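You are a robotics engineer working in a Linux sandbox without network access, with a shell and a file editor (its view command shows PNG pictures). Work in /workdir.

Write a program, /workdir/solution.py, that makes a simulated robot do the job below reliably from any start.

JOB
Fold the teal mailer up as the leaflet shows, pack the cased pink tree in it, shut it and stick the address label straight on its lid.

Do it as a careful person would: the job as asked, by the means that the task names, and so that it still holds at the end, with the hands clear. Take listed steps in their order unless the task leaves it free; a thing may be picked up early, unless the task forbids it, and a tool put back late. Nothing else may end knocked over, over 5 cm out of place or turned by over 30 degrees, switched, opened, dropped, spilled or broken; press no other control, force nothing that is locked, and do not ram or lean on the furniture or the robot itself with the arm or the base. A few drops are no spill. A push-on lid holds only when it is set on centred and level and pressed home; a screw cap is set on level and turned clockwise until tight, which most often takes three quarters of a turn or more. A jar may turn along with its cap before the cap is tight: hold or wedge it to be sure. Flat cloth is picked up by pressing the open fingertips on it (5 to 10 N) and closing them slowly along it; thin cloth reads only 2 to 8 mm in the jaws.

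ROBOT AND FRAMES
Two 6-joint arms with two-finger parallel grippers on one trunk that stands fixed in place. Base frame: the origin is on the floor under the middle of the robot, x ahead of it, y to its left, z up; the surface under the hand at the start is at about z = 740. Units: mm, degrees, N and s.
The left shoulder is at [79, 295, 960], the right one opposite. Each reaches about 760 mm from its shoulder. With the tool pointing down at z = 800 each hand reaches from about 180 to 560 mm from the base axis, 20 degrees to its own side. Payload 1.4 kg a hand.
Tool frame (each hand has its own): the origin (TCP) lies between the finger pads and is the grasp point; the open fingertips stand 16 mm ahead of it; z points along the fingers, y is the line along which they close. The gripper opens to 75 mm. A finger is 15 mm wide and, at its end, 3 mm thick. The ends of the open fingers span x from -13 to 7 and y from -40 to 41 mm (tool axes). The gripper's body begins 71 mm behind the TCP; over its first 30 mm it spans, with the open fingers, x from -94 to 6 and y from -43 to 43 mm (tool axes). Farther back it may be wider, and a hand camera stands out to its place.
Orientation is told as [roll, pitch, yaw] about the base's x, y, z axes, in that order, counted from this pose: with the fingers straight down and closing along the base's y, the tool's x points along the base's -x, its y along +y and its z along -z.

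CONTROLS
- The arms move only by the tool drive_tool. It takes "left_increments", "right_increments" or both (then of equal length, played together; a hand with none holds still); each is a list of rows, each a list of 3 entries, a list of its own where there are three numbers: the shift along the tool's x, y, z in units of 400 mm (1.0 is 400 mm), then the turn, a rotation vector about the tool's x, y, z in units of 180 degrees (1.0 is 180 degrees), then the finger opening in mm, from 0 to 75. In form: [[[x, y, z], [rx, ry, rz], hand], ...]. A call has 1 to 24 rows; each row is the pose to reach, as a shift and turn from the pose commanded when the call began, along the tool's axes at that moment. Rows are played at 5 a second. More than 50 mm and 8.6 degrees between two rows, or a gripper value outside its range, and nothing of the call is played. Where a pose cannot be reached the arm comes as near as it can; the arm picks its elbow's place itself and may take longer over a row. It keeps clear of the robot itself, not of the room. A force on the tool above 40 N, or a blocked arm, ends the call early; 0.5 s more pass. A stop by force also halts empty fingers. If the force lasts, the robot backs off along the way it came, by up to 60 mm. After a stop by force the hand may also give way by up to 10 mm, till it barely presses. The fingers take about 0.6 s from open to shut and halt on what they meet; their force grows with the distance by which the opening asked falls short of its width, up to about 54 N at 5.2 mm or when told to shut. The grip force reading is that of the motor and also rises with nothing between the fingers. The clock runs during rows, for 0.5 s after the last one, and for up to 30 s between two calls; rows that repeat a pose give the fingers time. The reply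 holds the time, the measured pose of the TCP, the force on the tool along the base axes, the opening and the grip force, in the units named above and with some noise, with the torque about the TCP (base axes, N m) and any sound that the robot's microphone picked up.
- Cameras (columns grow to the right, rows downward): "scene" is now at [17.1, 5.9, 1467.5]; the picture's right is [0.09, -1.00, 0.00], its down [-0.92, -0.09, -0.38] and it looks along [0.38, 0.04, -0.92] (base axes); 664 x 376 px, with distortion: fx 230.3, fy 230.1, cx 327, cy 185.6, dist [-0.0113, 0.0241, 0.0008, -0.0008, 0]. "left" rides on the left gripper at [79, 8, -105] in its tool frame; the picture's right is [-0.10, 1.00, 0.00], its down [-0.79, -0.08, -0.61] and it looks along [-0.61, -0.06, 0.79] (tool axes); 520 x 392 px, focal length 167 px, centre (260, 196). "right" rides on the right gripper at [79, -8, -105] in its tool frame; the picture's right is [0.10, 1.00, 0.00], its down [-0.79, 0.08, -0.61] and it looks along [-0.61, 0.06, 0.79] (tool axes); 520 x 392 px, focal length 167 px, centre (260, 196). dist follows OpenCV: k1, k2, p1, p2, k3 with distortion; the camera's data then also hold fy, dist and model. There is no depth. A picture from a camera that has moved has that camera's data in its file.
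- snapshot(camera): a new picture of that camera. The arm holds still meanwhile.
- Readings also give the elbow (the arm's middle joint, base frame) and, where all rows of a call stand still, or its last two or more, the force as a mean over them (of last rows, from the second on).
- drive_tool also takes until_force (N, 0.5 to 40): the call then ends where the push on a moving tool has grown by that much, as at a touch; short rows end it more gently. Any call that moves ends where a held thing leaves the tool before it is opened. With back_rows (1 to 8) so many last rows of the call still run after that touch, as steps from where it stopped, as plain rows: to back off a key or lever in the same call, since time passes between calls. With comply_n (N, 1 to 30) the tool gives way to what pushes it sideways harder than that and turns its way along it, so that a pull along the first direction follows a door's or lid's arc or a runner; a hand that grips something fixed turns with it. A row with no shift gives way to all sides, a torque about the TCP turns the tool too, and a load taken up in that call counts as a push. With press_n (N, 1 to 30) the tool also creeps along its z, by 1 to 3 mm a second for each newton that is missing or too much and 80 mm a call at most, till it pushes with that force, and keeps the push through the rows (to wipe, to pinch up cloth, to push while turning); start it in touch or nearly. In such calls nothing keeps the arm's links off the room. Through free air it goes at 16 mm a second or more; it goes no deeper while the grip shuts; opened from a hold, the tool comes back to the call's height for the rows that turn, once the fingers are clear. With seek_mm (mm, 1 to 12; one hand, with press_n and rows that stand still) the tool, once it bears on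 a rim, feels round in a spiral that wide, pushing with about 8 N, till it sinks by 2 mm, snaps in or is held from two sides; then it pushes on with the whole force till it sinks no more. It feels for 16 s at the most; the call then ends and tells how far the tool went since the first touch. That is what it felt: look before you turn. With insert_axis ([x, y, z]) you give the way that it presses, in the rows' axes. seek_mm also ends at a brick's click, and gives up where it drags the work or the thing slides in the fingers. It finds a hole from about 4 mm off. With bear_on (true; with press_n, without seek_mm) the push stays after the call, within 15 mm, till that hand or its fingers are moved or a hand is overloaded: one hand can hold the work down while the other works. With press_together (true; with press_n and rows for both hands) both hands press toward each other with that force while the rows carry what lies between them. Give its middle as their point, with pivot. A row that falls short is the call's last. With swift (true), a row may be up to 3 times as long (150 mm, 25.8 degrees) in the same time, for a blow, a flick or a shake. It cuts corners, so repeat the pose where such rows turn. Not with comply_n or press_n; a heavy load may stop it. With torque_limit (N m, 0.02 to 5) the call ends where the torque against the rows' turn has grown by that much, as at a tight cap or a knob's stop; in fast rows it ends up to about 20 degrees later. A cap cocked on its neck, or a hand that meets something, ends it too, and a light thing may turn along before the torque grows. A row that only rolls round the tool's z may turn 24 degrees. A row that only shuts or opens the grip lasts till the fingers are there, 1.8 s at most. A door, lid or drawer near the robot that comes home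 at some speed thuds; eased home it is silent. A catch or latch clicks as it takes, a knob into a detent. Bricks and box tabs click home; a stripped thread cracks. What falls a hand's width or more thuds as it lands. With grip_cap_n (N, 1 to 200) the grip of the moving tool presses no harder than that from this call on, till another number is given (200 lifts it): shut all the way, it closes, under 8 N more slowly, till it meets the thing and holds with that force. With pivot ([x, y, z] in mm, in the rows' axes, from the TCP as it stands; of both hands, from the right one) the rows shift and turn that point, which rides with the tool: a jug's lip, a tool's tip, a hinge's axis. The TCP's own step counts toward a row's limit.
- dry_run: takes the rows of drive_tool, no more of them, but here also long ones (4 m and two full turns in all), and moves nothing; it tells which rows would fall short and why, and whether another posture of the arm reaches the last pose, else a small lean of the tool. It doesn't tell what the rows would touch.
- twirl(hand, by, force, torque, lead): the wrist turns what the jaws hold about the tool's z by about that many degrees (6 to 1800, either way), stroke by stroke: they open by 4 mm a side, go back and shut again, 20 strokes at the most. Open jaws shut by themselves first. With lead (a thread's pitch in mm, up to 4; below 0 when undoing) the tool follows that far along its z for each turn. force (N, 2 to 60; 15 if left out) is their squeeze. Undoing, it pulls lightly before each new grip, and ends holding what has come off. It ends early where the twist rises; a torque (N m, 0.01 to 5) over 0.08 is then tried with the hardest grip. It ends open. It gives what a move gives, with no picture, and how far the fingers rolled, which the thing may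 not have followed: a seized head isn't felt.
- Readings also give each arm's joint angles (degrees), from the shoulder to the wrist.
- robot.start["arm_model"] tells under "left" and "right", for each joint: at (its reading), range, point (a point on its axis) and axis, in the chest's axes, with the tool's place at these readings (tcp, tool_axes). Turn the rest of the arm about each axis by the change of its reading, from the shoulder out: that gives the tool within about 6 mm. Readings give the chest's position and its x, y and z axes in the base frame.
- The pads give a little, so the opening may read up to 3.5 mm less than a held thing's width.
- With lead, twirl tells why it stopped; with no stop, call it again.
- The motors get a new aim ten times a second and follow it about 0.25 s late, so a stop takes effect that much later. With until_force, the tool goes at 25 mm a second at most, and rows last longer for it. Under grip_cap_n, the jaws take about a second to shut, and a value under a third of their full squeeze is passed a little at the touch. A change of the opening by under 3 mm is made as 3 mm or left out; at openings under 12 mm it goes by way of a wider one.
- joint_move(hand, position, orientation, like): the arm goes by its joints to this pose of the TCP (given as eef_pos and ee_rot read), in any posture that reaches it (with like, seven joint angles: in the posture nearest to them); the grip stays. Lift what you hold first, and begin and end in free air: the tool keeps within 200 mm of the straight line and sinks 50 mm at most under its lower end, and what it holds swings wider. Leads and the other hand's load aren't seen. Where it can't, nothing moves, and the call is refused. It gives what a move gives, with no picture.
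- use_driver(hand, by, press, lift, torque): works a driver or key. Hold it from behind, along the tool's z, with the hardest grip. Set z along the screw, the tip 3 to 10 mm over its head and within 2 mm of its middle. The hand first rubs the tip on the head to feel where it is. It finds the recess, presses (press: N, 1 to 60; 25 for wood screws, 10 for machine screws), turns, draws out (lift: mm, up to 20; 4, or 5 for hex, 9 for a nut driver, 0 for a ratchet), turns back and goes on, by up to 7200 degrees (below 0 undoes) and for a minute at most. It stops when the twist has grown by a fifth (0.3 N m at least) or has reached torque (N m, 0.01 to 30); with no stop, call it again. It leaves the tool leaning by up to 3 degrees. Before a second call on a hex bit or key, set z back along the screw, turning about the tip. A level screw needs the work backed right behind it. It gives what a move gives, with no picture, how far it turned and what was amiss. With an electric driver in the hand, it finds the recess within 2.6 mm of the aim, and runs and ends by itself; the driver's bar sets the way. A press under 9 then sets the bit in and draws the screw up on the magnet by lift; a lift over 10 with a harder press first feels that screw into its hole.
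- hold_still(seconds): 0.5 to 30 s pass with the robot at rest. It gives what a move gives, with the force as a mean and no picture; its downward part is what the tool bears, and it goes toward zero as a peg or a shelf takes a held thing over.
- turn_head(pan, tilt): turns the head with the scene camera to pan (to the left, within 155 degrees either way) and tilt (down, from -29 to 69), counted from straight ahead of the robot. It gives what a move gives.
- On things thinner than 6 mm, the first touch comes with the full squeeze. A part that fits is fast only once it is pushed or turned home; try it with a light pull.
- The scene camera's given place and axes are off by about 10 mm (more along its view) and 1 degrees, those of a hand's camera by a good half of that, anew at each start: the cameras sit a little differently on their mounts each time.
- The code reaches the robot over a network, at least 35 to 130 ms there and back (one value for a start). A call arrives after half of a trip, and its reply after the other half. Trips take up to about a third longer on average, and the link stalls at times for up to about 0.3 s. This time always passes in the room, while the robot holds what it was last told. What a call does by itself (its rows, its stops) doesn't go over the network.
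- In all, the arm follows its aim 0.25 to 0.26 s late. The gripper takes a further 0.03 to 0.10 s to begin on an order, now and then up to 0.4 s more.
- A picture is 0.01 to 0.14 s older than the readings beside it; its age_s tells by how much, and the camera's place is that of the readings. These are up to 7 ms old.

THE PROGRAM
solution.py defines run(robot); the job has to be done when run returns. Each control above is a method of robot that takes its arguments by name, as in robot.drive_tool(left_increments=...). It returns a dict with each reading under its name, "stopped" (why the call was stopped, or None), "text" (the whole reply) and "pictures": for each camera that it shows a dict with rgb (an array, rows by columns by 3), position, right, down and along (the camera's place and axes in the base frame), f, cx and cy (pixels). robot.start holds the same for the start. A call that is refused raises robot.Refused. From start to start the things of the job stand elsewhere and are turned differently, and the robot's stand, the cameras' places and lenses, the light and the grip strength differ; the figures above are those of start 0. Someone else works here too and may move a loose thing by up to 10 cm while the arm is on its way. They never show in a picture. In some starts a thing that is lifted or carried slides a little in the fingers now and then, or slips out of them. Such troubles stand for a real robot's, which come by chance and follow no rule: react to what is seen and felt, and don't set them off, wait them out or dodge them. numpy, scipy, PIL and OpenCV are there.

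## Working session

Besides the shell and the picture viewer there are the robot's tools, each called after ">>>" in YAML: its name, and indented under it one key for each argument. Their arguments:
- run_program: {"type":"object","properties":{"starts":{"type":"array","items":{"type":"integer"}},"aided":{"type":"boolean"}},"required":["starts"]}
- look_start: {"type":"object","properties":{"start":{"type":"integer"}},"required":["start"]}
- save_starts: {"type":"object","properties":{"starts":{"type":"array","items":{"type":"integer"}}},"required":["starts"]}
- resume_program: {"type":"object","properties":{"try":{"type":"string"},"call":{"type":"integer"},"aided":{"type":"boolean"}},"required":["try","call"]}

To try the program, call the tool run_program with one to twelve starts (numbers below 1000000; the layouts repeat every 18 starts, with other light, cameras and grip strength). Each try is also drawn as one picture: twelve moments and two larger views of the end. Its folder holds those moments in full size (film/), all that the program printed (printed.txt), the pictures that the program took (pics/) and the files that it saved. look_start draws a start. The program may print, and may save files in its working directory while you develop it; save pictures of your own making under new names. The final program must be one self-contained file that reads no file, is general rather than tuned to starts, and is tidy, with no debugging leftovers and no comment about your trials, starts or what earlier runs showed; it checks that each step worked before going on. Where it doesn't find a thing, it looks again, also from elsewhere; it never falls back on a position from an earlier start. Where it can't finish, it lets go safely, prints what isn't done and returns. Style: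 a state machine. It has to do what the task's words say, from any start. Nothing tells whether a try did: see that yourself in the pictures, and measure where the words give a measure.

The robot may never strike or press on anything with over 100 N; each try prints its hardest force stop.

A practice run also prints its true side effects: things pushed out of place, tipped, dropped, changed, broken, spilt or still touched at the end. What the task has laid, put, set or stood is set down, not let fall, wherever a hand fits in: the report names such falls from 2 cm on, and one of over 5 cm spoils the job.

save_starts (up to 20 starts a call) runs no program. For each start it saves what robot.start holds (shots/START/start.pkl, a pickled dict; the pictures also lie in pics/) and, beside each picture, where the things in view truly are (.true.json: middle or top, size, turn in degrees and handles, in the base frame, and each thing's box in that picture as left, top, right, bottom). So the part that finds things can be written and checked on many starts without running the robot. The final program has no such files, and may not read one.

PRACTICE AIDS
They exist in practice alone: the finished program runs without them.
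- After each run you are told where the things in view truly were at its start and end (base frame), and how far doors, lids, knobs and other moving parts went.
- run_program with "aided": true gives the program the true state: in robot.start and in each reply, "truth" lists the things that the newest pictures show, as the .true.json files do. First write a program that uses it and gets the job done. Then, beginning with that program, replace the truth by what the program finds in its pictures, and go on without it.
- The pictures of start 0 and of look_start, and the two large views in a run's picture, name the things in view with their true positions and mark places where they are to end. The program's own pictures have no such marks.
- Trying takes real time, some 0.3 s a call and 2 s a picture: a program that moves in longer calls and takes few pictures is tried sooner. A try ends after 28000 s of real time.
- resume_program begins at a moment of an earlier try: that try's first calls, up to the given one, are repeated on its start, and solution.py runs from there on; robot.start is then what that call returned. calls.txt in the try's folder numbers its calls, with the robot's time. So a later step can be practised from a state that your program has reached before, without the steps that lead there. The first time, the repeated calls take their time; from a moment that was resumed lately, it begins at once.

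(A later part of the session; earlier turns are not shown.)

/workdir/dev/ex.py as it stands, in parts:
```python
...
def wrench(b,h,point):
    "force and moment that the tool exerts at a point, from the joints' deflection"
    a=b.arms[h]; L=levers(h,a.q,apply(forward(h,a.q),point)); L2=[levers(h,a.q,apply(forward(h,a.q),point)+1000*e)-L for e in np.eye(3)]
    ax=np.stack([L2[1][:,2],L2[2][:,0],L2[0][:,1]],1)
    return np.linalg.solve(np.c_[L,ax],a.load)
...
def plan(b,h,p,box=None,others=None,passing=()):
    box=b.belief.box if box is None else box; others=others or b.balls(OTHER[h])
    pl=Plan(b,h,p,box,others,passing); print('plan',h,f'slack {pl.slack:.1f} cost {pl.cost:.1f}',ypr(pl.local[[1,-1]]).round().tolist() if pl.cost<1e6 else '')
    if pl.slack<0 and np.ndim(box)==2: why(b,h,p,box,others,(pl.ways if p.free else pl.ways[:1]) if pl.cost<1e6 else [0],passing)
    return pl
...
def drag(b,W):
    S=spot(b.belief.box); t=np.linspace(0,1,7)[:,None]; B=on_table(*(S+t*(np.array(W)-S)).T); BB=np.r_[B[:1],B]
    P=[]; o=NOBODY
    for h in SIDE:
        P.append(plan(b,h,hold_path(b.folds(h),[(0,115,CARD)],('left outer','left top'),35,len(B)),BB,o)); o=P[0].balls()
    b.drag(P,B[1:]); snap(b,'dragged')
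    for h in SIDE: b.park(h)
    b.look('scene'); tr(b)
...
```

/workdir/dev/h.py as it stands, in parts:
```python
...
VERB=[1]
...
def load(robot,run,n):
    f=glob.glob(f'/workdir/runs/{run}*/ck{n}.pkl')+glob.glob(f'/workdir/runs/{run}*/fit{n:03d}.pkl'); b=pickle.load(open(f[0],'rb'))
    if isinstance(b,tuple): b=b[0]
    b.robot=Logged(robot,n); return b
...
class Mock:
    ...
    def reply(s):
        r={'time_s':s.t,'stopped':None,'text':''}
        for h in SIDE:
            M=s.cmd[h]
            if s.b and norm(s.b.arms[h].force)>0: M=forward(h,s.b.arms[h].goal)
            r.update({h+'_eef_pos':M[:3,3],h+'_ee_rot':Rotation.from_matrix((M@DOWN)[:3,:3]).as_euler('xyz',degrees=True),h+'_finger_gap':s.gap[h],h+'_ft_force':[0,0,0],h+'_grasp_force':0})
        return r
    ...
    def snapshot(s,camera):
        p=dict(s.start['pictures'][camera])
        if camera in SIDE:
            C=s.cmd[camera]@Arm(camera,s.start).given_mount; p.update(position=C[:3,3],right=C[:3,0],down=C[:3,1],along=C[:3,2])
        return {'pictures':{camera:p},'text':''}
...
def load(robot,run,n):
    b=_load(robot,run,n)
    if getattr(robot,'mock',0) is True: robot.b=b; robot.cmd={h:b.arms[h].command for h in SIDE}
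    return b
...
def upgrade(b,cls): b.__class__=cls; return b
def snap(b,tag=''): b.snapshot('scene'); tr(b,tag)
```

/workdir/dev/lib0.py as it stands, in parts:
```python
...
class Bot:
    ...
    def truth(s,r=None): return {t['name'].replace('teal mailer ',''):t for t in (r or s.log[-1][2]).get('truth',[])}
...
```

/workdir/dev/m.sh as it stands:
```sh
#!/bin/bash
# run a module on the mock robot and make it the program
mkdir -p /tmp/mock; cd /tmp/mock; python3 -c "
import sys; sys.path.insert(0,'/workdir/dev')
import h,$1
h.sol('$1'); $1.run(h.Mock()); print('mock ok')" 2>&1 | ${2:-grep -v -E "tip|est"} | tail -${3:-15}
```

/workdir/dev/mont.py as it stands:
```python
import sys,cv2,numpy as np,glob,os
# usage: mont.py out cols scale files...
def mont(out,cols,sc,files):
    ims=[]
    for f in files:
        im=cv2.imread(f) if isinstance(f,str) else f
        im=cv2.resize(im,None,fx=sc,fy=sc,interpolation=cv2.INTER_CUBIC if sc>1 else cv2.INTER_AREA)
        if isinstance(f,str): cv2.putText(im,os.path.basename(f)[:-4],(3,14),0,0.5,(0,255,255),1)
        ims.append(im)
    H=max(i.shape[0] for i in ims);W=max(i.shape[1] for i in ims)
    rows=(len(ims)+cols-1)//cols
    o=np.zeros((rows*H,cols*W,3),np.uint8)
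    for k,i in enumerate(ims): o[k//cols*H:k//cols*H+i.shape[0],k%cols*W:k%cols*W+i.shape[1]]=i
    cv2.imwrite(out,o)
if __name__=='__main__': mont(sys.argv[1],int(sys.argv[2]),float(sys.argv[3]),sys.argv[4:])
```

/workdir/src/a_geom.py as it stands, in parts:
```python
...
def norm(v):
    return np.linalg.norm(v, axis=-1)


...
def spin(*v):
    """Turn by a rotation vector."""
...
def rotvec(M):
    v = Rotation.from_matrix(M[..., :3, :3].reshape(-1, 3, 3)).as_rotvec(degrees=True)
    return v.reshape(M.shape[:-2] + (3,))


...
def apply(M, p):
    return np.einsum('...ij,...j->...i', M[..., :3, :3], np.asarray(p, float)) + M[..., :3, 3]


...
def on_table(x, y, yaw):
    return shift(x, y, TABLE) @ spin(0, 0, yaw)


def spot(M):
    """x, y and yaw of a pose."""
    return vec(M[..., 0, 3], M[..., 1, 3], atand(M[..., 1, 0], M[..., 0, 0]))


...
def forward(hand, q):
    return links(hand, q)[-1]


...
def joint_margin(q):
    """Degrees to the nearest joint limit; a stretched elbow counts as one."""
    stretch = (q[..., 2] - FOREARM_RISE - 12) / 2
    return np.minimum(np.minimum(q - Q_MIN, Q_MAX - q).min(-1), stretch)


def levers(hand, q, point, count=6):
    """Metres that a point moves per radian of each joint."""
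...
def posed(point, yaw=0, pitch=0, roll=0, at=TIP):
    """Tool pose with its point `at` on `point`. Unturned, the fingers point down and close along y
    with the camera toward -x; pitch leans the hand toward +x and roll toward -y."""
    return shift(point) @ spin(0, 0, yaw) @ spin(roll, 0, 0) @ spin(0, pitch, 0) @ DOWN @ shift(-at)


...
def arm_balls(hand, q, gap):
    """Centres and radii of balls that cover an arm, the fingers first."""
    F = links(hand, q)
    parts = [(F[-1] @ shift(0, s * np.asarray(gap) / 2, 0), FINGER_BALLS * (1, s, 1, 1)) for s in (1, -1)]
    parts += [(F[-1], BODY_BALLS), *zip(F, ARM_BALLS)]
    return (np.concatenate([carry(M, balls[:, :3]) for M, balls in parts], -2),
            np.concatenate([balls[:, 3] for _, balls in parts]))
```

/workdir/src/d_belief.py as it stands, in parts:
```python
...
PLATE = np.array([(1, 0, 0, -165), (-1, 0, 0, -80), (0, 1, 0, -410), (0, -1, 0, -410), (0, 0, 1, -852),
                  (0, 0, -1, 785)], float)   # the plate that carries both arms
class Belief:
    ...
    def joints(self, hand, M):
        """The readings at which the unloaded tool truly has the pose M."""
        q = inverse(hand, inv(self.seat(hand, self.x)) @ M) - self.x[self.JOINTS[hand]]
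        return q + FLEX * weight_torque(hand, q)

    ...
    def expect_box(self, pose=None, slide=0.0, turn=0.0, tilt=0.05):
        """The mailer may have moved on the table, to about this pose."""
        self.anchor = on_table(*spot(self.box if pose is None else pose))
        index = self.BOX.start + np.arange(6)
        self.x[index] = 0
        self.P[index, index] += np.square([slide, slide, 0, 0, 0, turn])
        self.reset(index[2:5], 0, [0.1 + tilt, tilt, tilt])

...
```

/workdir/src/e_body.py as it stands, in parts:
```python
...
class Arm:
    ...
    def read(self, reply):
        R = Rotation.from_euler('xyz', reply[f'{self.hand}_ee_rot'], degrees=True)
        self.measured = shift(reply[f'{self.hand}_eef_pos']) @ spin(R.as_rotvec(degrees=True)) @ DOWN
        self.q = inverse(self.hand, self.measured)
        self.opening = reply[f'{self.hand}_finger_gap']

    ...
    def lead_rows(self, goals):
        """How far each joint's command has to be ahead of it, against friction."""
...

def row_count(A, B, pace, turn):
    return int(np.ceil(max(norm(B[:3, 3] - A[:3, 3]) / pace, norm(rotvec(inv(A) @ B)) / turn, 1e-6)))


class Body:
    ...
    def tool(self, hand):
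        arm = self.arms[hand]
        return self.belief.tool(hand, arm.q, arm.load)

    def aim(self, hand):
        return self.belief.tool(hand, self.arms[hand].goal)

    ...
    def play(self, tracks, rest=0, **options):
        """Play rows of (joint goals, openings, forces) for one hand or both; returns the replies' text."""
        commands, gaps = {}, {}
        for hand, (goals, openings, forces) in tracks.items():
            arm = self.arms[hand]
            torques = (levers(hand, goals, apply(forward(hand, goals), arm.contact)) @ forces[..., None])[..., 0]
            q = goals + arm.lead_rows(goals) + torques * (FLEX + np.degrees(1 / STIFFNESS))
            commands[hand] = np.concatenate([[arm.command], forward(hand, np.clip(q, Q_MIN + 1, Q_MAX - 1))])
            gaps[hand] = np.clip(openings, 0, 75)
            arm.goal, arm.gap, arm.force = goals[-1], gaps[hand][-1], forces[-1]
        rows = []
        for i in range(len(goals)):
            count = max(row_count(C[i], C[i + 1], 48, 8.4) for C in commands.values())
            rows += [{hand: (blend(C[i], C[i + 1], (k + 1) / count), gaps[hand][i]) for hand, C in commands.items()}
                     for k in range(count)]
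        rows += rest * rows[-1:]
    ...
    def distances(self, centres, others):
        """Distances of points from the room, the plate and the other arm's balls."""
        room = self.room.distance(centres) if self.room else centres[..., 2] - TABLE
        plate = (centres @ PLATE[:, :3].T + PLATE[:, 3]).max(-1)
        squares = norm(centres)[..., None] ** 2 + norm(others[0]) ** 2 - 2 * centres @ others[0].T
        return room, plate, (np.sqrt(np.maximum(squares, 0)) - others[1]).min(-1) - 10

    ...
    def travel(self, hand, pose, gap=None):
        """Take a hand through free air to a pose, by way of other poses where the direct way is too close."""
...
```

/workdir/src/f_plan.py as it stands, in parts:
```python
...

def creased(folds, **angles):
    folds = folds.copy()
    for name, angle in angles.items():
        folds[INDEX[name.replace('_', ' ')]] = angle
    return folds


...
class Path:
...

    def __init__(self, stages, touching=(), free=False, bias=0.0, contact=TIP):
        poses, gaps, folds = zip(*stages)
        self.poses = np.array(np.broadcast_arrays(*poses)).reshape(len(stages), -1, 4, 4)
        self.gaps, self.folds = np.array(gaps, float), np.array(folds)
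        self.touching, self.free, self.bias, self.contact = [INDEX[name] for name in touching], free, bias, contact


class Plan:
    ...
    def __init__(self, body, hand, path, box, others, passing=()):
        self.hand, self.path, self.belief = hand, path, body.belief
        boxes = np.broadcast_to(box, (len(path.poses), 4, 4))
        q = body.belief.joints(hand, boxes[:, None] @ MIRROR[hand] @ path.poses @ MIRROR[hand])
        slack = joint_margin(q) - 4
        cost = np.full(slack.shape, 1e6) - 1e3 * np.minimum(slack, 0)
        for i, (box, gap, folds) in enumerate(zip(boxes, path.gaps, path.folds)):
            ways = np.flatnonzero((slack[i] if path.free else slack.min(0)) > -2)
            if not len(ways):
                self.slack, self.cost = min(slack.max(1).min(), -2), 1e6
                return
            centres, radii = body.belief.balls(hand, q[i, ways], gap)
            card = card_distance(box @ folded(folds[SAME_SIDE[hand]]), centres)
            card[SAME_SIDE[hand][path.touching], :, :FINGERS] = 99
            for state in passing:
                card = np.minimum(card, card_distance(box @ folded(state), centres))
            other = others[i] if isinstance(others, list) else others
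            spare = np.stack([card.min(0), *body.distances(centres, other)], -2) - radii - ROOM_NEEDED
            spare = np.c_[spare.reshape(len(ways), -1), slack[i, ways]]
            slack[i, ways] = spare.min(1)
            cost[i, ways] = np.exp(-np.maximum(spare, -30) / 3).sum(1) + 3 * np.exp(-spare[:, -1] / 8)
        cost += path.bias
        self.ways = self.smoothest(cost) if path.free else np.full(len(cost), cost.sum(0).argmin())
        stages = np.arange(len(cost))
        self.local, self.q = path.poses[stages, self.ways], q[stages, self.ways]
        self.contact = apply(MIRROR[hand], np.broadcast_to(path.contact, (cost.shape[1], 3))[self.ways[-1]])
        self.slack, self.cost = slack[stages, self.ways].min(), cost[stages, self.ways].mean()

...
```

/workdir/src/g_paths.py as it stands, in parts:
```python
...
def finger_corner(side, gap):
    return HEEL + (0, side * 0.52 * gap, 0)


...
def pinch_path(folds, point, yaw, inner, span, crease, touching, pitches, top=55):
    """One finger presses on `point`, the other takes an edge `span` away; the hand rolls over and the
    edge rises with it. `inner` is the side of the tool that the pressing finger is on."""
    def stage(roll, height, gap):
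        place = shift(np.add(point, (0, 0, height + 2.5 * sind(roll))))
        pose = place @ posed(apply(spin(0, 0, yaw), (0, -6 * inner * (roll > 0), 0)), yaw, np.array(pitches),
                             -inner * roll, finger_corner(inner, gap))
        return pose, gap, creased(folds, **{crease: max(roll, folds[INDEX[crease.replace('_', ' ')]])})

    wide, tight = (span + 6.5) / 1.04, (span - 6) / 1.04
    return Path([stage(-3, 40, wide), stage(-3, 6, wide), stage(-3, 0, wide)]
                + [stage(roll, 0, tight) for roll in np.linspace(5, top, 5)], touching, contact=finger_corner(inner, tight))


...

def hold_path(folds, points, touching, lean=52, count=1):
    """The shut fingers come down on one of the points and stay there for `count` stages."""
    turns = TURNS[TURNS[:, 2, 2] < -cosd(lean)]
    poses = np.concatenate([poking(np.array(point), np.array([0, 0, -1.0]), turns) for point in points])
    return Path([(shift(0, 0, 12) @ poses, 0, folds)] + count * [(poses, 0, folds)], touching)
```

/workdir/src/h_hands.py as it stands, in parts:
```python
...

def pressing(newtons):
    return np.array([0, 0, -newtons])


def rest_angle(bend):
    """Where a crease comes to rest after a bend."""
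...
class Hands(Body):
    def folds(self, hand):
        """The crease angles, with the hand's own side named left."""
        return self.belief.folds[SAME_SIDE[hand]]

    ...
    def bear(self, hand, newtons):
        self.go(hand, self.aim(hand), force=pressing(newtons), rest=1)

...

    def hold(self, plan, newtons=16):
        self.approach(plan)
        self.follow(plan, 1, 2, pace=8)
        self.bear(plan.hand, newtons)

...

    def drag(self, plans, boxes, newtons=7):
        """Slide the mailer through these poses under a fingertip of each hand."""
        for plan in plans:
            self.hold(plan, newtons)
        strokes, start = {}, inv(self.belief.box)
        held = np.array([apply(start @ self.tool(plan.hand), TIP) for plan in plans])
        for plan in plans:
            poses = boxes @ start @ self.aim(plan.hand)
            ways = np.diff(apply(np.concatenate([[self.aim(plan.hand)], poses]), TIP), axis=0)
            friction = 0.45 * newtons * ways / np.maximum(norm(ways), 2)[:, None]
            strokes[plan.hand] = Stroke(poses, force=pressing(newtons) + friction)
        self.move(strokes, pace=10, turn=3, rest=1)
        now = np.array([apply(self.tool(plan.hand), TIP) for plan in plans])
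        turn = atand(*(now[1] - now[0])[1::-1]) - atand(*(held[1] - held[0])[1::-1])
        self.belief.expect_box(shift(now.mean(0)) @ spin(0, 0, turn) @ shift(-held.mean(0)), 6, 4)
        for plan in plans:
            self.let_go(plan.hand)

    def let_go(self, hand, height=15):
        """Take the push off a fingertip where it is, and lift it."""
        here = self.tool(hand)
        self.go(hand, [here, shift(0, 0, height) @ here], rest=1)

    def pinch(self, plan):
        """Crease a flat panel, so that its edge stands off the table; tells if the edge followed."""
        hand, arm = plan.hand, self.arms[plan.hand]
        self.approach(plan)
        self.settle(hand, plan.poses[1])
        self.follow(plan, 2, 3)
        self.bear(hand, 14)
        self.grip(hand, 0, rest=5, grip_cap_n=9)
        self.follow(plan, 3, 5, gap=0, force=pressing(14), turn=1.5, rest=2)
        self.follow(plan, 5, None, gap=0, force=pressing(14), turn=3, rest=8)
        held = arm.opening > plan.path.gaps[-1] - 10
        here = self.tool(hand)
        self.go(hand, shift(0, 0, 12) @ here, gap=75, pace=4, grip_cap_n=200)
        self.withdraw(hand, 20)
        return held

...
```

```bash
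cd /workdir; python3 - <<'E'
p='/workdir/src/e_body.py'; s=open(p).read()
s=s.replace('''            torques = (levers(hand, goals, apply(forward(hand, goals), arm.contact)) @ forces[..., None])[..., 0]
            q = goals + arm.lead_rows(goals) + torques * (FLEX + np.degrees(1 / STIFFNESS))
''','''            q = loaded(hand, goals, arm.contact, forces) + arm.lead_rows(goals)
''')
s=s.replace('''def row_count(''','''def loaded(hand, q, contact, force):
    """The joint commands with which a point of the tool exerts a force while the arm stands at q."""
    torques = (levers(hand, q, apply(forward(hand, q), contact)) @ force[..., None])[..., 0]
    return q + torques * (FLEX + np.degrees(1 / STIFFNESS))


def plate_distance(points):
    return (points @ PLATE[:, :3].T + PLATE[:, 3]).max(-1)


def row_count(''')
s=s.replace('''        plate = (centres @ PLATE[:, :3].T + PLATE[:, 3]).max(-1)
''','').replace("return room, plate, (np","return room, plate_distance(centres), (np")
open(p,'w').write(s)
p='/workdir/src/f_plan.py'; s=open(p).read()
s=s.replace("free=False, bias=0.0, contact=TIP):","free=False, bias=0.0, contact=TIP, press=0):")
s=s.replace('''        self.touching, self.free, self.bias, self.contact = [INDEX[name] for name in touching], free, bias, contact
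''','''        self.touching, self.free, self.bias = [INDEX[name] for name in touching], free, bias
        self.contact, self.press = contact, press
''')
s=s.replace('''            spare = np.c_[spare.reshape(len(ways), -1), slack[i, ways]]
            slack[i, ways] = spare.min(1)
            cost[i, ways] = np.exp(-np.maximum(spare, -30) / 3).sum(1) + 3 * np.exp(-spare[:, -1] / 8)
''','''            margin = slack[i, ways]
            if path.press:
                command = loaded(hand, q[i, ways], TIP, pressing(path.press))
                margin = np.minimum(margin, joint_margin(command) - 3)
                sunk = plate_distance(arm_balls(hand, command, gap)[0]) - radii - 6
                spare[:, 2] = np.minimum(spare[:, 2], sunk)
            slack[i, ways] = np.minimum(spare.min((1, 2)), margin)
            cost[i, ways] = (np.exp(-np.maximum(spare, -30) / 3).sum((1, 2)) + np.exp(-margin / 3)
                             + 3 * np.exp(-margin / 8) + np.exp(-np.maximum(spare[:, 2:].min((1, 2)), 0) / 15))
''')
s=s.replace('''def creased(''','''def pressing(newtons):
    return np.array([0.0, 0.0, -newtons])


def creased(''')
open(p,'w').write(s)
p='/workdir/src/h_hands.py'; s=open(p).read()
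s=s.replace('''def pressing(newtons):
    return np.array([0, 0, -newtons])


''','')
s=s.replace("def hold(self, plan, newtons=16):","def hold(self, plan):").replace("self.bear(plan.hand, newtons)","self.bear(plan.hand, plan.path.press)")
s=s.replace("def drag(self, plans, boxes, newtons=7):","def drag(self, plans, boxes):").replace("self.hold(plan, newtons)","self.hold(plan)")
s=s.replace('''            poses = boxes @ start @ self.aim(plan.hand)
''','''            poses, newtons = boxes @ start @ self.aim(plan.hand), plan.path.press
''')
s=s.replace("self.bear(hand, 14)","self.bear(hand, plan.path.press)").replace("pressing(14)","pressing(plan.path.press)")
open(p,'w').write(s)
p='/workdir/src/g_paths.py'; s=open(p).read()
s=s.replace("touching, contact=finger_corner(inner, tight))","touching, contact=finger_corner(inner, tight), press=14)")
s=s.replace("def hold_path(folds, points, touching, lean=52, count=1):","def hold_path(folds, points, touching, press=15, lean=52, count=1):").replace("count * [(poses, 0, folds)], touching)","count * [(poses, 0, folds)], touching, press=press)")
open(p,'w').write(s)
E
sed -i "s/('left outer','left top'),35,len(B))/('left outer','left top'),7,35,len(B))/" dev/ex.py
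sed -i "s/h+'_finger_gap':s.gap\[h\]/h+'_finger_gap':max(s.gap[h],2.2)/" dev/h.py
cd dev; ./m.sh x4 "" 25
```

```text
plan left slack 2.0 cost 0.3 [[-0.0, -25.0, -3.0], [-0.0, -25.0, 45.0]]
  MOCK limit left 1.3 plate 110.0 [-22.   -0.5  94.8  86.7  91.9 -24.9]
False
plan right slack 1.9 cost 0.4 [[0.0, -15.0, -3.0], [-0.0, -15.0, 45.0]]
False
## mark 83  t=60 real=1
plan left slack 6.4 cost 0.3 [[-30.0, -30.0, -10.0], [-30.0, -30.0, -10.0]]
plan right slack 6.4 cost 0.3 [[-45.0, -30.0, -10.0], [-45.0, -30.0, -10.0]]
plan left slack 6.4 cost 0.3 [[-105.0, -30.0, 10.0], [-105.0, -30.0, 10.0]]
plan right slack 6.4 cost 0.3 [[45.0, -30.0, -10.0], [45.0, -30.0, -10.0]]
## mark 135  t=125 real=6
plan left slack 2.0 cost 0.4 [[-90.0, -35.0, 3.0], [-90.0, -35.0, -55.0]]
False
## mark 154  t=158 real=7
plan left slack 5.2 cost 0.3 [[-90.0, -35.0, 40.0], [-90.0, -35.0, 4.0]]
## mark 172  t=199 real=7
plan left slack 2.1 cost 0.4 [[-90.0, -25.0, -3.0], [-90.0, -25.0, 55.0]]
False
## mark 191  t=229 real=8
mock ok
```

>>> resume_program:
  try: "025_start8"
  call: 39
  aided: true

```text
start 8: the program crashed; ended at 257 s after 113 calls; force stops 0; side effects: none; picture: runs/031_start8/film.png
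truly, at the start (base frame, mm): teal mailer middle [401.0, 14.0, 741.0], turned -96.0 degrees; cased pink tree middle [578.0, 191.0, 760.0], turned 142.0 degrees; teal mailer inside top [405.0, 14.0, 743.0], turned -96.0 degrees; address label middle [566.0, -280.0, 815.0], turned -73.0 degrees; orange carnelian tree middle [371.0, 485.0, 772.0], turned -90.0 degrees; yellow citrine tree middle [406.0, 425.0, 772.0], turned -90.0 degrees; purple amethyst tree middle [451.0, 485.0, 772.0], turned -90.0 degrees; blue sodalite tree middle [486.0, 425.0, 772.0], turned -90.0 degrees; stepped side middle [483.0, 551.0, 850.0], turned -90.0 degrees; stepped side middle [483.0, 599.0, 850.0], turned -90.0 degrees; slotted block middle [484.0, 575.0, 750.0], turned -90.0 degrees; green aventurine tree middle [536.0, 485.0, 772.0], turned -90.0 degrees; new roller middle [531.0, -750.0, 766.0], turned -90.0 degrees; roller cradle middle [531.0, -745.0, 752.0], turned -90.0 degrees; red garnet tree middle [571.0, 425.0, 772.0], turned -90.0 degrees; teal mailer left inner wall middle [421.0, 195.0, 741.0], turned to 0.0 degrees (shut 90.0, open 0.0)
truly, at the end (base frame, mm): teal mailer middle [413.0, -56.0, 742.0], turned -77.0 degrees; cased pink tree middle [578.0, 191.0, 760.0], turned 142.0 degrees; teal mailer inside top [417.0, -55.0, 743.0], turned -77.0 degrees; address label middle [566.0, -280.0, 815.0], turned -73.0 degrees; teal mailer left front ear middle [303.0, 33.0, 742.0], turned to 0.0 degrees (shut 90.0, open 0.0); teal mailer front wall middle [328.0, -76.0, 742.0], turned to 0.0 degrees (shut 90.0, open 0.0); teal mailer left outer wall middle [386.0, 59.0, 742.0], turned to -0.0 degrees (shut 90.0, open 0.0); teal mailer left wall top middle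 [379.0, 90.0, 742.0], turned to 0.1 degrees (shut 90.0, open 0.0); teal mailer left inner wall middle [372.0, 119.0, 752.0], turned to 21.6 degrees (shut 90.0, open 0.0); teal mailer right front ear middle [354.0, -184.0, 742.0], turned to 0.0 degrees (shut 90.0, open 0.0); teal mailer left back ear middle [472.0, 72.0, 742.0], turned to 0.0 degrees (shut 90.0, open 0.0); teal mailer back wall middle [499.0, -36.0, 742.0], turned to -0.0 degrees (shut 90.0, open 0.0); teal mailer right outer wall middle [440.0, -170.0, 742.0], turned to -0.0 degrees (shut 90.0, open 0.0); teal mailer right wall top middle [447.0, -202.0, 742.0], turned to 0.1 degrees (shut 90.0, open 0.0); teal mailer right back ear middle [523.0, -144.0, 742.0], turned to 0.0 degrees (shut 90.0, open 0.0); teal mailer right inner wall middle [454.0, -231.0, 750.0], turned to 16.8 degrees (shut 90.0, open 0.0)
truly, parts that move: teal mailer left inner wall turns from 90 (shut) to 0 (open) degrees: 0 at the start, 0 to 47.4 on the way, 21.6 at the end; teal mailer right inner wall turns from 90 (shut) to 0 (open) degrees: 0 at the start, 0 to 46.6 on the way, 16.8 at the end; teal mailer left front ear turns from 90 (shut) to 0 (open) degrees: -0 at the start, -0 to -0 on the way, 0 at the end; teal mailer left wall top turns from 90 (shut) to 0 (open) degrees: 0 at the start, -0.4 to 0.6 on the way, 0.1 at the end; teal mailer left outer wall turns from 90 (shut) to 0 (open) degrees: -0 at the start, -0.1 to -0 on the way, -0 at the end; teal mailer left back ear turns from 90 (shut) to 0 (open) degrees: 0 at the start, 0 to 0 on the way, 0 at the end; teal mailer front wall turns from 90 (shut) to 0 (open) degrees: 0 at the start, 0 to 0 on the way, 0 at the end; teal mailer left lid wing turns from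 90 (shut) to 0 (open) degrees: 0 at the start, 0 to 0 on the way, 0 at the end
plan left slack 2.0 cost 0.3 [[-0.0, -25.0, -3.0], [-0.0, -25.0, 45.0]]
True
58  | Linner 22/20 | box [401.0, 16.0, 742.0] -7 tilt 0 est [400.5  10.8  -6.6]
plan right slack 1.9 cost 0.5 [[0.0, -15.0, -3.0], [-0.0, -15.0, 45.0]]
True
78  | Rinner 16/15 Linner 22/20 | box [400.0, 16.0, 742.0] -6 tilt 0 est [399.2  11.3  -6.5]
## mark 78  t=134 real=73
plan left slack 6.4 cost 0.3 [[-30.0, -30.0, -10.0], [-30.0, -30.0, -10.0]]
plan right slack 6.4 cost 0.3 [[-45.0, -30.0, -10.0], [-45.0, -30.0, -10.0]]
95 dragged | Rinner 16/15 Linner 22/22 | box [405.0, -44.0, 742.0] -3 tilt 0 est [403.7 -66.2  -1. ]
98  | Rinner 16/15 | box [405.0, -44.0, 742.0] -3 tilt 0 est [404.3 -48.3  -2.7]
plan left slack 6.4 cost 0.3 [[-90.0, -30.0, 10.0], [-90.0, -30.0, 10.0]]
plan right slack 6.4 cost 0.3 [[45.0, -30.0, -10.0], [45.0, -30.0, -10.0]]
119 dragged | Rinner 17/15 Linner 22/21 | box [410.0, -58.0, 742.0] 15 tilt 0 est [403.3 -71.   25.5]
122  | Rinner 17/15 | box [410.0, -58.0, 742.0] 15 tilt 0 est [404.7 -59.7  14.5]
## mark 122  t=202 real=151
plan left slack 2.0 cost 0.4 [[-90.0, -35.0, 3.0], [-90.0, -35.0, -55.0]]
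   fit 125 left 0.32 102 [-1.9  2.6 -1.4  0.1  0.1 -0.3]
False
142  | Rinner 17/15 | box [413.0, -56.0, 742.0] 13 tilt 0 est [414.7 -56.8  13.2]
## mark 142  t=241 real=193
plan left slack 9.7 cost 0.2 [[-90.0, -35.0, 40.0], [-90.0, -35.0, 4.0]]
Traceback (most recent call last):
  File "/workdir/dev/x4.py", line 8, in run
    b.roll(plan(b,h,front_roll(b.folds(h)))); after(b,h,6,front=(80,6)); mark(b)
    ~~~~~~^^^^^^^^^^^^^^^^^^^^^^^^^^^^^^^^^^
  File "/workdir/src/h_hands.py", line 114, in roll
    raise Trouble('the fingers have missed the card')
e_body.Trouble: the fingers have missed the card
```

```bash
cd /workdir/dev; cat > x5.py <<'E'
from ex import *
def run(robot):
    b=upgrade(load(robot,'031',78),Hands); VERB[0]=0; B=b.belief; h='left'
    b.hold(plan(b,'right',hold_path(b.folds('right'),[(0,115,CARD)],('left outer','left top'),22,35)))
    for gap,pitch,roll in ((0,0,0),(0,-8,0),(0,-25,0),(0,15,0),(0,0,-8),(0,-25,-15),(30,0,0),(30,-25,0),(70,0,0)):
        at=HEEL if pitch<0 else TOE if pitch>0 else TIP
        P=lambda y,z=0:B.box@posed((0,y,CARD+z),0,pitch,roll,at)
        b.travel(h,P(10,15),gap); b.go(h,P(10),at=at); b.bear(h,6)
        b.go(h,P(55),force=pressing(6),pace=6,rest=2); w=wrench(b,h,at); y=apply(inv(B.box)@b.tool(h),at)
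        print(gap,pitch,roll,'y',y,'F',w[:3],'mu %.2f'%(norm(w[:2])/-w[2]),rotvec(b.tool(h)@inv(b.aim(h))))
        b.let_go(h)
    snap(b)
E
./m.sh x5 | tail -3
```

```text
30 -25 0 y [ 1.3 54.4  3.9] F [-1.7  1.8 -5.9] mu 0.42 [-0.1 -0.2  0. ]
70 0 0 y [ 0.7 54.6  3.7] F [-2.6  2.  -6.1] mu 0.55 [-0.1 -0.1  0. ]
mock ok
```

>>> resume_program:
  try: "031_start8"
  call: 78
  aided: true

```text
start 8: the program ran to its end; ended at 225 s after 59 calls; force stops 0; side effects: post box right side is still touched; picture: runs/032_start8/film.png
truly, at the start (base frame, mm): teal mailer middle [401.0, 14.0, 741.0], turned -96.0 degrees; cased pink tree middle [578.0, 191.0, 760.0], turned 142.0 degrees; teal mailer inside top [405.0, 14.0, 743.0], turned -96.0 degrees; address label middle [566.0, -280.0, 815.0], turned -73.0 degrees; orange carnelian tree middle [371.0, 485.0, 772.0], turned -90.0 degrees; yellow citrine tree middle [406.0, 425.0, 772.0], turned -90.0 degrees; purple amethyst tree middle [451.0, 485.0, 772.0], turned -90.0 degrees; blue sodalite tree middle [486.0, 425.0, 772.0], turned -90.0 degrees; stepped side middle [483.0, 551.0, 850.0], turned -90.0 degrees; stepped side middle [483.0, 599.0, 850.0], turned -90.0 degrees; slotted block middle [484.0, 575.0, 750.0], turned -90.0 degrees; green aventurine tree middle [536.0, 485.0, 772.0], turned -90.0 degrees; new roller middle [531.0, -750.0, 766.0], turned -90.0 degrees; roller cradle middle [531.0, -745.0, 752.0], turned -90.0 degrees; red garnet tree middle [571.0, 425.0, 772.0], turned -90.0 degrees; teal mailer left inner wall middle [421.0, 195.0, 741.0], turned to 0.0 degrees (shut 90.0, open 0.0)
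truly, at the end (base frame, mm): teal mailer middle [400.0, 16.0, 742.0], turned -97.0 degrees; cased pink tree middle [578.0, 191.0, 760.0], turned 142.0 degrees; teal mailer inside top [404.0, 16.0, 743.0], turned -97.0 degrees; address label middle [566.0, -280.0, 815.0], turned -73.0 degrees; teal mailer right outer wall middle [387.0, -101.0, 741.0], turned to -0.0 degrees (shut 90.0, open 0.0); teal mailer right wall top middle [383.0, -133.0, 741.0], turned to 0.3 degrees (shut 90.0, open 0.0); teal mailer right inner wall middle [380.0, -163.0, 750.0], turned to 16.1 degrees (shut 90.0, open 0.0); teal mailer left outer wall middle [413.0, 133.0, 742.0], turned to 0.0 degrees (shut 90.0, open 0.0); teal mailer right front ear middle [301.0, -84.0, 742.0], turned to 0.0 degrees (shut 90.0, open 0.0); teal mailer right back ear middle [474.0, -104.0, 742.0], turned to 0.0 degrees (shut 90.0, open 0.0); teal mailer front wall middle [313.0, 26.0, 742.0], turned to 0.0 degrees (shut 90.0, open 0.0); teal mailer back wall middle [488.0, 6.0, 742.0], turned to 0.0 degrees (shut 90.0, open 0.0); teal mailer left front ear middle [327.0, 136.0, 742.0], turned to 0.0 degrees (shut 90.0, open 0.0); teal mailer left wall top middle [417.0, 165.0, 742.0], turned to -0.1 degrees (shut 90.0, open 0.0); teal mailer left back ear middle [499.0, 117.0, 742.0], turned to 0.0 degrees (shut 90.0, open 0.0); teal mailer left inner wall middle [420.0, 195.0, 752.0], turned to 21.6 degrees (shut 90.0, open 0.0)
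truly, parts that move: teal mailer left inner wall turns from 90 (shut) to 0 (open) degrees: 0 at the start, 0 to 47.4 on the way, 21.6 at the end; teal mailer right inner wall turns from 90 (shut) to 0 (open) degrees: 0 at the start, 0 to 46.6 on the way, 16.1 at the end; teal mailer left front ear turns from 90 (shut) to 0 (open) degrees: -0 at the start, -0 to -0 on the way, 0 at the end; teal mailer left wall top turns from 90 (shut) to 0 (open) degrees: 0 at the start, -0.4 to 0.6 on the way, -0.1 at the end; teal mailer left outer wall turns from 90 (shut) to 0 (open) degrees: -0 at the start, -0.1 to -0 on the way, 0 at the end; teal mailer left back ear turns from 90 (shut) to 0 (open) degrees: 0 at the start, 0 to 0 on the way, 0 at the end; teal mailer front wall turns from 90 (shut) to 0 (open) degrees: 0 at the start, 0 to 0 on the way, 0 at the end; teal mailer left lid wing turns from 90 (shut) to 0 (open) degrees: 0 at the start, 0 to 0 on the way, 0 at the end
plan right slack 6.4 cost 0.2 [[-105.0, -30.0, 10.0], [-105.0, -30.0, 10.0]]
0 0 0 y [ 0.3 34.4  2.7] F [-2.7  5.9 -4. ] mu 1.62 [-3.8  0.3  0.2]
0 -8 0 y [ 1.4 33.3  2.8] F [-1.6  4.3 -3.2] mu 1.45 [-4.5  0.3 -0.5]
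0 -25 0 y [ 1.4 31.7  3.5] F [ 3.3  0.3 -1. ] mu 3.27 [-5.  -0.2 -1.4]
0 15 0 y [-1.3 37.1  3.1] F [-6.3  7.7 -4.9] mu 2.03 [-3.   0.3  0.5]
0 0 -8 y [-0.6 33.8  2.7] F [ 0.4  4.  -2.8] mu 1.43 [-4.2  0.5 -0.1]
0 -25 -15 y [-0.2 38.2  4.2] F [ 0.9  1.6 -0.1] mu 14.56 [-3.8  0.  -1.6]
30 0 0 y [ 1.2 34.5  3.7] F [ 2.5  2.5 -4. ] mu 0.88 [-4.  -0.1  0.2]
30 -25 0 y [ 1.6 34.2  4.7] F [ 3.1  1.  -2.3] mu 1.40 [-4.2 -0.4 -1.3]
70 0 0 y [ 1.3 35.7  4.7] F [-0.7  4.9 -4.8] mu 1.03 [-3.3 -0.3  0.2]
137  | Linner 22/21 Rinner 16/15 | box [400.0, 16.0, 742.0] -7 tilt 0 est [399.1  11.6  -6.6]
```

```bash
cd /workdir; python3 dev/mont.py w/a.png 2 0.8 runs/031_start8/fit122_scene.jpg runs/031_start8/fit125_left.jpg
```

```text
(no output)
```

View /workdir/w/a.png

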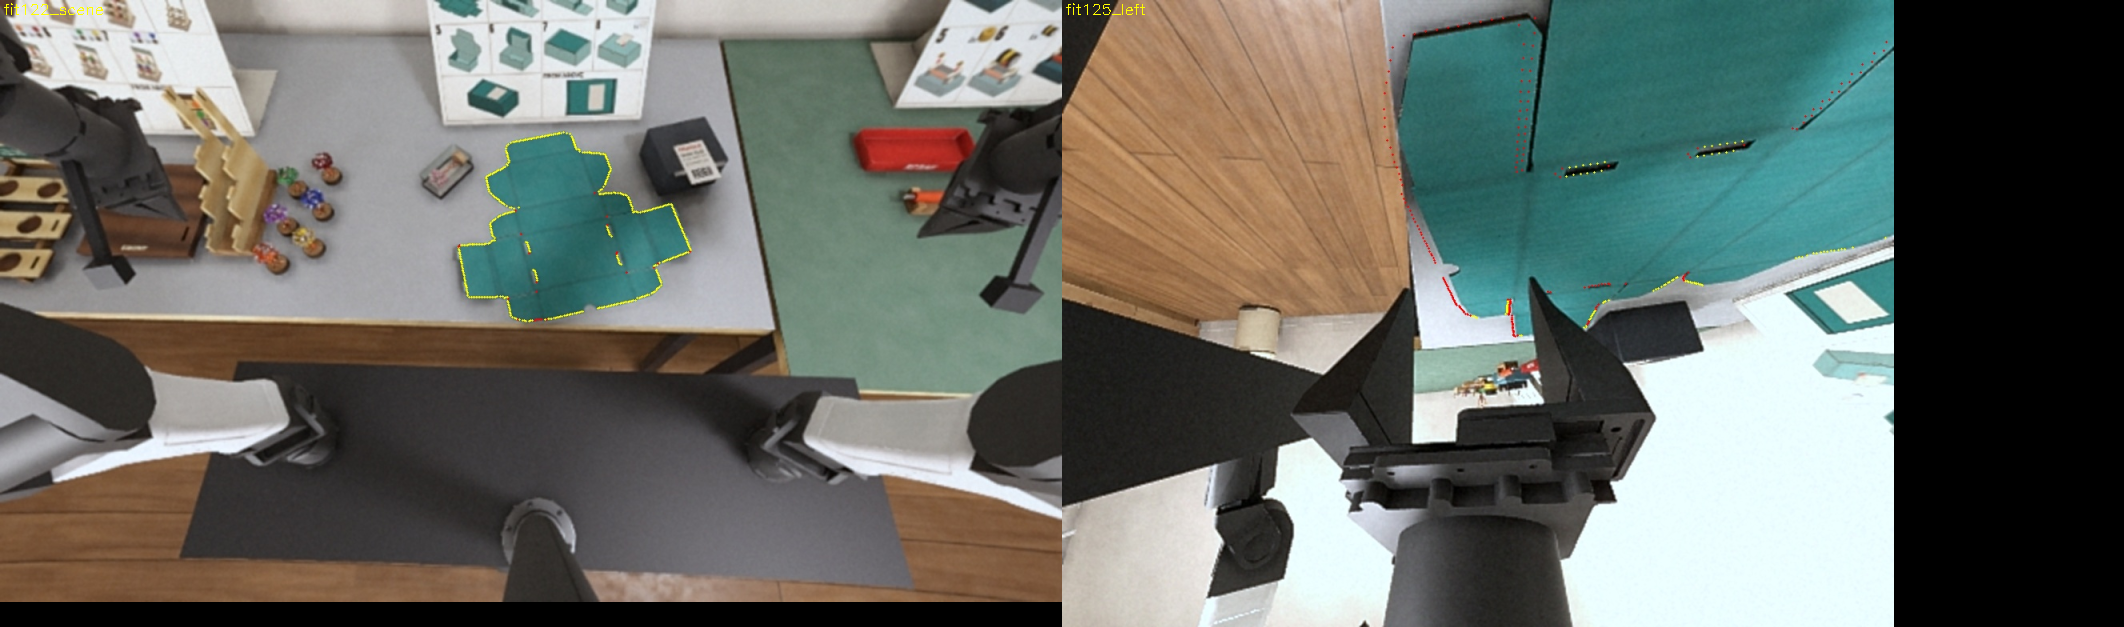

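```bash
cd /workdir/dev; head -c 600 ../runs/032_start8/calls.txt; cat > t16.py <<'E'
from ex import *
b=load(Mock(),'031',78); B=b.belief; h='left'
D=[((0,0,0),[.3,34.4,2.7],[-3.8,.3,.2]),((0,-8,0),[1.4,33.3,2.8],[-4.5,.3,-.5]),((0,-25,0),[1.4,31.7,3.5],[-5,-.2,-1.4]),((0,15,0),[-1.3,37.1,3.1],[-3,.3,.5]),((0,0,-8),[-.6,33.8,2.7],[-4.2,.5,-.1]),((0,-25,-15),[-.2,38.2,4.2],[-3.8,0,-1.6]),((30,0,0),[1.2,34.5,3.7],[-4,-.1,.2]),((70,0,0),[1.3,35.7,4.7],[-3.3,-.3,.2])]
for (gap,pitch,roll),y,r in D:
    at=HEEL if pitch<0 else TOE if pitch>0 else TIP
    A=B.box@posed((0,55,CARD),0,pitch,roll,at); M=spin(np.array(r))@A; M[:3,3]+=apply(B.box,y)-apply(M,at)
    qa=B.joints(h,A); qm=B.joints(h,M); qc=loaded(h,qa,at,pressing(6)); tau=(qc-qm)/(FLEX+np.degrees(1/STIFFNESS))
    L=levers(h,qm,apply(forward(h,qm),at)); w=1/(STIFFNESS*np.radians(FRICTION)); F=np.linalg.lstsq(L*w[:,None],tau*w,rcond=None)[0]
    print(gap,pitch,roll,F,'mu %.2f'%(norm(F[:2])/-F[2]),(100*(tau-L@F)).round())
E
python3 t16.py
```

```text
1 2.6 s drive_tool
2 4.5 s drive_tool
3 4.6 s snapshot
4 6.2 s drive_tool
5 6.3 s snapshot
6 7.9 s drive_tool
7 7.9 s snapshot
8 10.6 s drive_tool
9 13.3 s drive_tool
10 15.1 s drive_tool
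11 15.1 s snapshot
12 16.9 s drive_tool
13 17.0 s snapshot
14 18.6 s drive_tool
15 18.7 s snapshot
16 21.4 s drive_tool
17 21.4 s snapshot
18 25.6 s drive_tool
19 25.7 s snapshot
20 28.6 s drive_tool
21 28.6 s snapshot
22 32.8 s drive_tool
23 32.8 s snapshot
24 35.7 s drive_tool
25 35.8 s snapshot
26 39.5 s drive_tool
27 39.5 s snapshot
28 43.8 s drive_tool
29 47.3 s drive_tool
30 47.4 s snapshot
31 50.3 s dr0 0 0 [ 0.6  4.6 -5.3] mu 0.88 [ 49. -50.  -7.  -0.  11.  -4.]
0 -8 0 [ 0.2  4.9 -4.7] mu 1.04 [ 70. -42. -31.   3.  24.   8.]
0 -25 0 [-2.4  6.7  0.2] mu -39.21 [  52.  104. -155.    7.   19.    8.]
0 15 0 [ 0.6  4.1 -5.9] mu 0.69 [ 28. -38. -19.   0.   8.  -0.]
0 0 -8 [ 0.1  5.5 -5.3] mu 1.03 [ 62. -75. -88.   3.  17.   0.]
0 -25 -15 [-1.4  5.5 -4.6] mu 1.21 [  75.  -95. -172.   11.   26.    8.]
30 0 0 [ 0.1  4.9 -4.8] mu 1.01 [ 51.   5. -79.   1.  12.  -2.]
70 0 0 [ 0.4  4.2 -5.1] mu 0.84 [ 19.  10. -32.  -1.   0.  -7.]
```

```bash
cd /workdir/dev; cat > x5.py <<'E'
from ex import *
def box(b):
    b.snapshot('scene'); m=b.robot.truth['teal mailer']; return np.r_[m['centre'][:2],m['yaw']+90]
def run(robot):
    b=upgrade(load(robot,'031',78),Hands); VERB[0]=0; B=b.belief; h='left'; off=spot(B.box)-box(b)
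    for y0,N,d,pace,o in ((0,7,-1,10,(0,0,0)),(0,7,1,10,(0,-25,-15)),(115,7,-1,10,(-30,-30,-10)),(115,7,1,2,(-30,-30,-10)),(115,15,-1,10,(0,0,0)),(0,15,1,10,(0,-25,0))):
        S=box(b); B.expect_box(on_table(*(S+off))); at=HEEL if o[1]<0 else TIP
        P=lambda y,z=0:B.box@posed((0,y0+y,CARD+z),*o,at)
        b.travel(h,P(0,15),0); b.go(h,P(0),at=at); b.bear(h,N); t0=apply(b.tool(h),at); out=[]
        for y in (25,50):
            b.go(h,P(d*y),force=pressing(N)+(0,.45*N*d,0),pace=pace,rest=1); out+=['tip',(apply(b.tool(h),at)-t0)[:2],'box',box(b)-S]
        b.let_go(h); print(y0,N,d,pace,o,*out,'end',box(b)-S)
E
./m.sh x5 | tail -3
```

```text
    b.snapshot('scene'); m=b.robot.truth['teal mailer']; return np.r_[m['centre'][:2],m['yaw']+90]
                           ~~~~~~~~~~~~~^^^^^^^^^^^^^^^
KeyError: 'teal mailer'
```

>>> resume_program:
  try: "031_start8"
  call: 78
  aided: true

```text
start 8: the program ran to its end; ended at 194 s after 62 calls; force stops 0; side effects: none; picture: runs/033_start8/film.png
truly, at the start (base frame, mm): teal mailer middle [401.0, 14.0, 741.0], turned -96.0 degrees; cased pink tree middle [578.0, 191.0, 760.0], turned 142.0 degrees; teal mailer inside top [405.0, 14.0, 743.0], turned -96.0 degrees; address label middle [566.0, -280.0, 815.0], turned -73.0 degrees; orange carnelian tree middle [371.0, 485.0, 772.0], turned -90.0 degrees; yellow citrine tree middle [406.0, 425.0, 772.0], turned -90.0 degrees; purple amethyst tree middle [451.0, 485.0, 772.0], turned -90.0 degrees; blue sodalite tree middle [486.0, 425.0, 772.0], turned -90.0 degrees; stepped side middle [483.0, 551.0, 850.0], turned -90.0 degrees; stepped side middle [483.0, 599.0, 850.0], turned -90.0 degrees; slotted block middle [484.0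, 575.0, 750.0], turned -90.0 degrees; green aventurine tree middle [536.0, 485.0, 772.0], turned -90.0 degrees; new roller middle [531.0, -750.0, 766.0], turned -90.0 degrees; roller cradle middle [531.0, -745.0, 752.0], turned -90.0 degrees; red garnet tree middle [571.0, 425.0, 772.0], turned -90.0 degrees; teal mailer left inner wall middle [421.0, 195.0, 741.0], turned to 0.0 degrees (shut 90.0, open 0.0)
truly, at the end (base frame, mm): teal mailer middle [402.0, -8.0, 742.0], turned -96.0 degrees; cased pink tree middle [578.0, 191.0, 760.0], turned 142.0 degrees; address label middle [566.0, -280.0, 815.0], turned -73.0 degrees; teal mailer front wall middle [315.0, 2.0, 742.0], turned to 0.0 degrees (shut 90.0, open 0.0); teal mailer back wall middle [490.0, -17.0, 741.0], turned to -0.0 degrees (shut 90.0, open 0.0); teal mailer left outer wall middle [415.0, 109.0, 742.0], turned to 0.0 degrees (shut 90.0, open 0.0); teal mailer right outer wall middle [390.0, -125.0, 742.0], turned to 0.2 degrees (shut 90.0, open 0.0); teal mailer left front ear middle [328.0, 112.0, 742.0], turned to 0.0 degrees (shut 90.0, open 0.0); teal mailer left back ear middle [501.0, 93.0, 742.0], turned to 0.1 degrees (shut 90.0, open 0.0); teal mailer left wall top middle [419.0, 141.0, 742.0], turned to 0.1 degrees (shut 90.0, open 0.0); teal mailer right front ear middle [304.0, -109.0, 742.0], turned to 0.0 degrees (shut 90.0, open 0.0); teal mailer right back ear middle [477.0, -127.0, 742.0], turned to 0.0 degrees (shut 90.0, open 0.0); teal mailer right wall top middle [386.0, -157.0, 742.0], turned to -1.2 degrees (shut 90.0, open 0.0); teal mailer left inner wall middle [422.0, 171.0, 752.0], turned to 21.6 degrees (shut 90.0, open 0.0); teal mailer lid middle [576.0, -26.0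, 741.0], turned to 0.0 degrees (shut 90.0, open 0.0); teal mailer right inner wall middle [383.0, -187.0, 749.0], turned to 16.7 degrees (shut 90.0, open 0.0)
truly, parts that move: teal mailer left inner wall turns from 90 (shut) to 0 (open) degrees: 0 at the start, 0 to 21.6 on the way, 21.6 at the end; teal mailer right inner wall turns from 90 (shut) to 0 (open) degrees: 16.1 at the start, 16.1 to 16.7 on the way, 16.7 at the end; teal mailer left wall top turns from 90 (shut) to 0 (open) degrees: -0.1 at the start, -0.1 to 0.1 on the way, 0.1 at the end; teal mailer front wall turns from 90 (shut) to 0 (open) degrees: 0 at the start, 0 to 0 on the way, 0 at the end; teal mailer back wall turns from 90 (shut) to 0 (open) degrees: -0 at the start, -0 to -0 on the way, -0 at the end; teal mailer right outer wall turns from 90 (shut) to 0 (open) degrees: -0 at the start, -0 to 0.2 on the way, 0.2 at the end; teal mailer left outer wall turns from 90 (shut) to 0 (open) degrees: 0 at the start, 0 to 0 on the way, 0 at the end; teal mailer right front ear turns from 90 (shut) to 0 (open) degrees: 0 at the start, 0 to 0 on the way, 0 at the end
0 7 -1 10 (0, 0, 0) tip [ -4.2 -18. ] box [ -3. -13.   0.] tip [ -7.5 -39.7] box [ -6. -30.   1.] end [ -6. -30.   1.]
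0 7 1 10 (0, -25, -15) tip [ 4.2 15.8] box [ 3. 12. -1.] tip [ 6.7 37.5] box [ 5. 28. -2.] end [ 5. 28. -2.]
115 7 -1 10 (-30, -30, -10) tip [ -1.7 -24.1] box [  3. -16.   1.] tip [ -3.1 -48.1] box [  5. -36.   3.] end [  5. -36.   3.]
115 7 1 2 (-30, -30, -10) tip [ 4.4 16.1] box [ 0. 13. -1.] tip [ 6.4 43.5] box [-1. 35. -3.] end [-1. 35. -3.]
115 15 -1 10 (0, 0, 0) tip [ -4.9 -18.7] box [ -2. -15.   1.] tip [ -9.8 -38.6] box [ -6. -33.   1.] end [ -6. -33.   1.]
0 15 1 10 (0, -25, 0) tip [0.  3.7] box [1. 1. 0.] tip [ 4.8 18.1] box [ 5. 12.  0.] end [ 5. 12.  0.]
```

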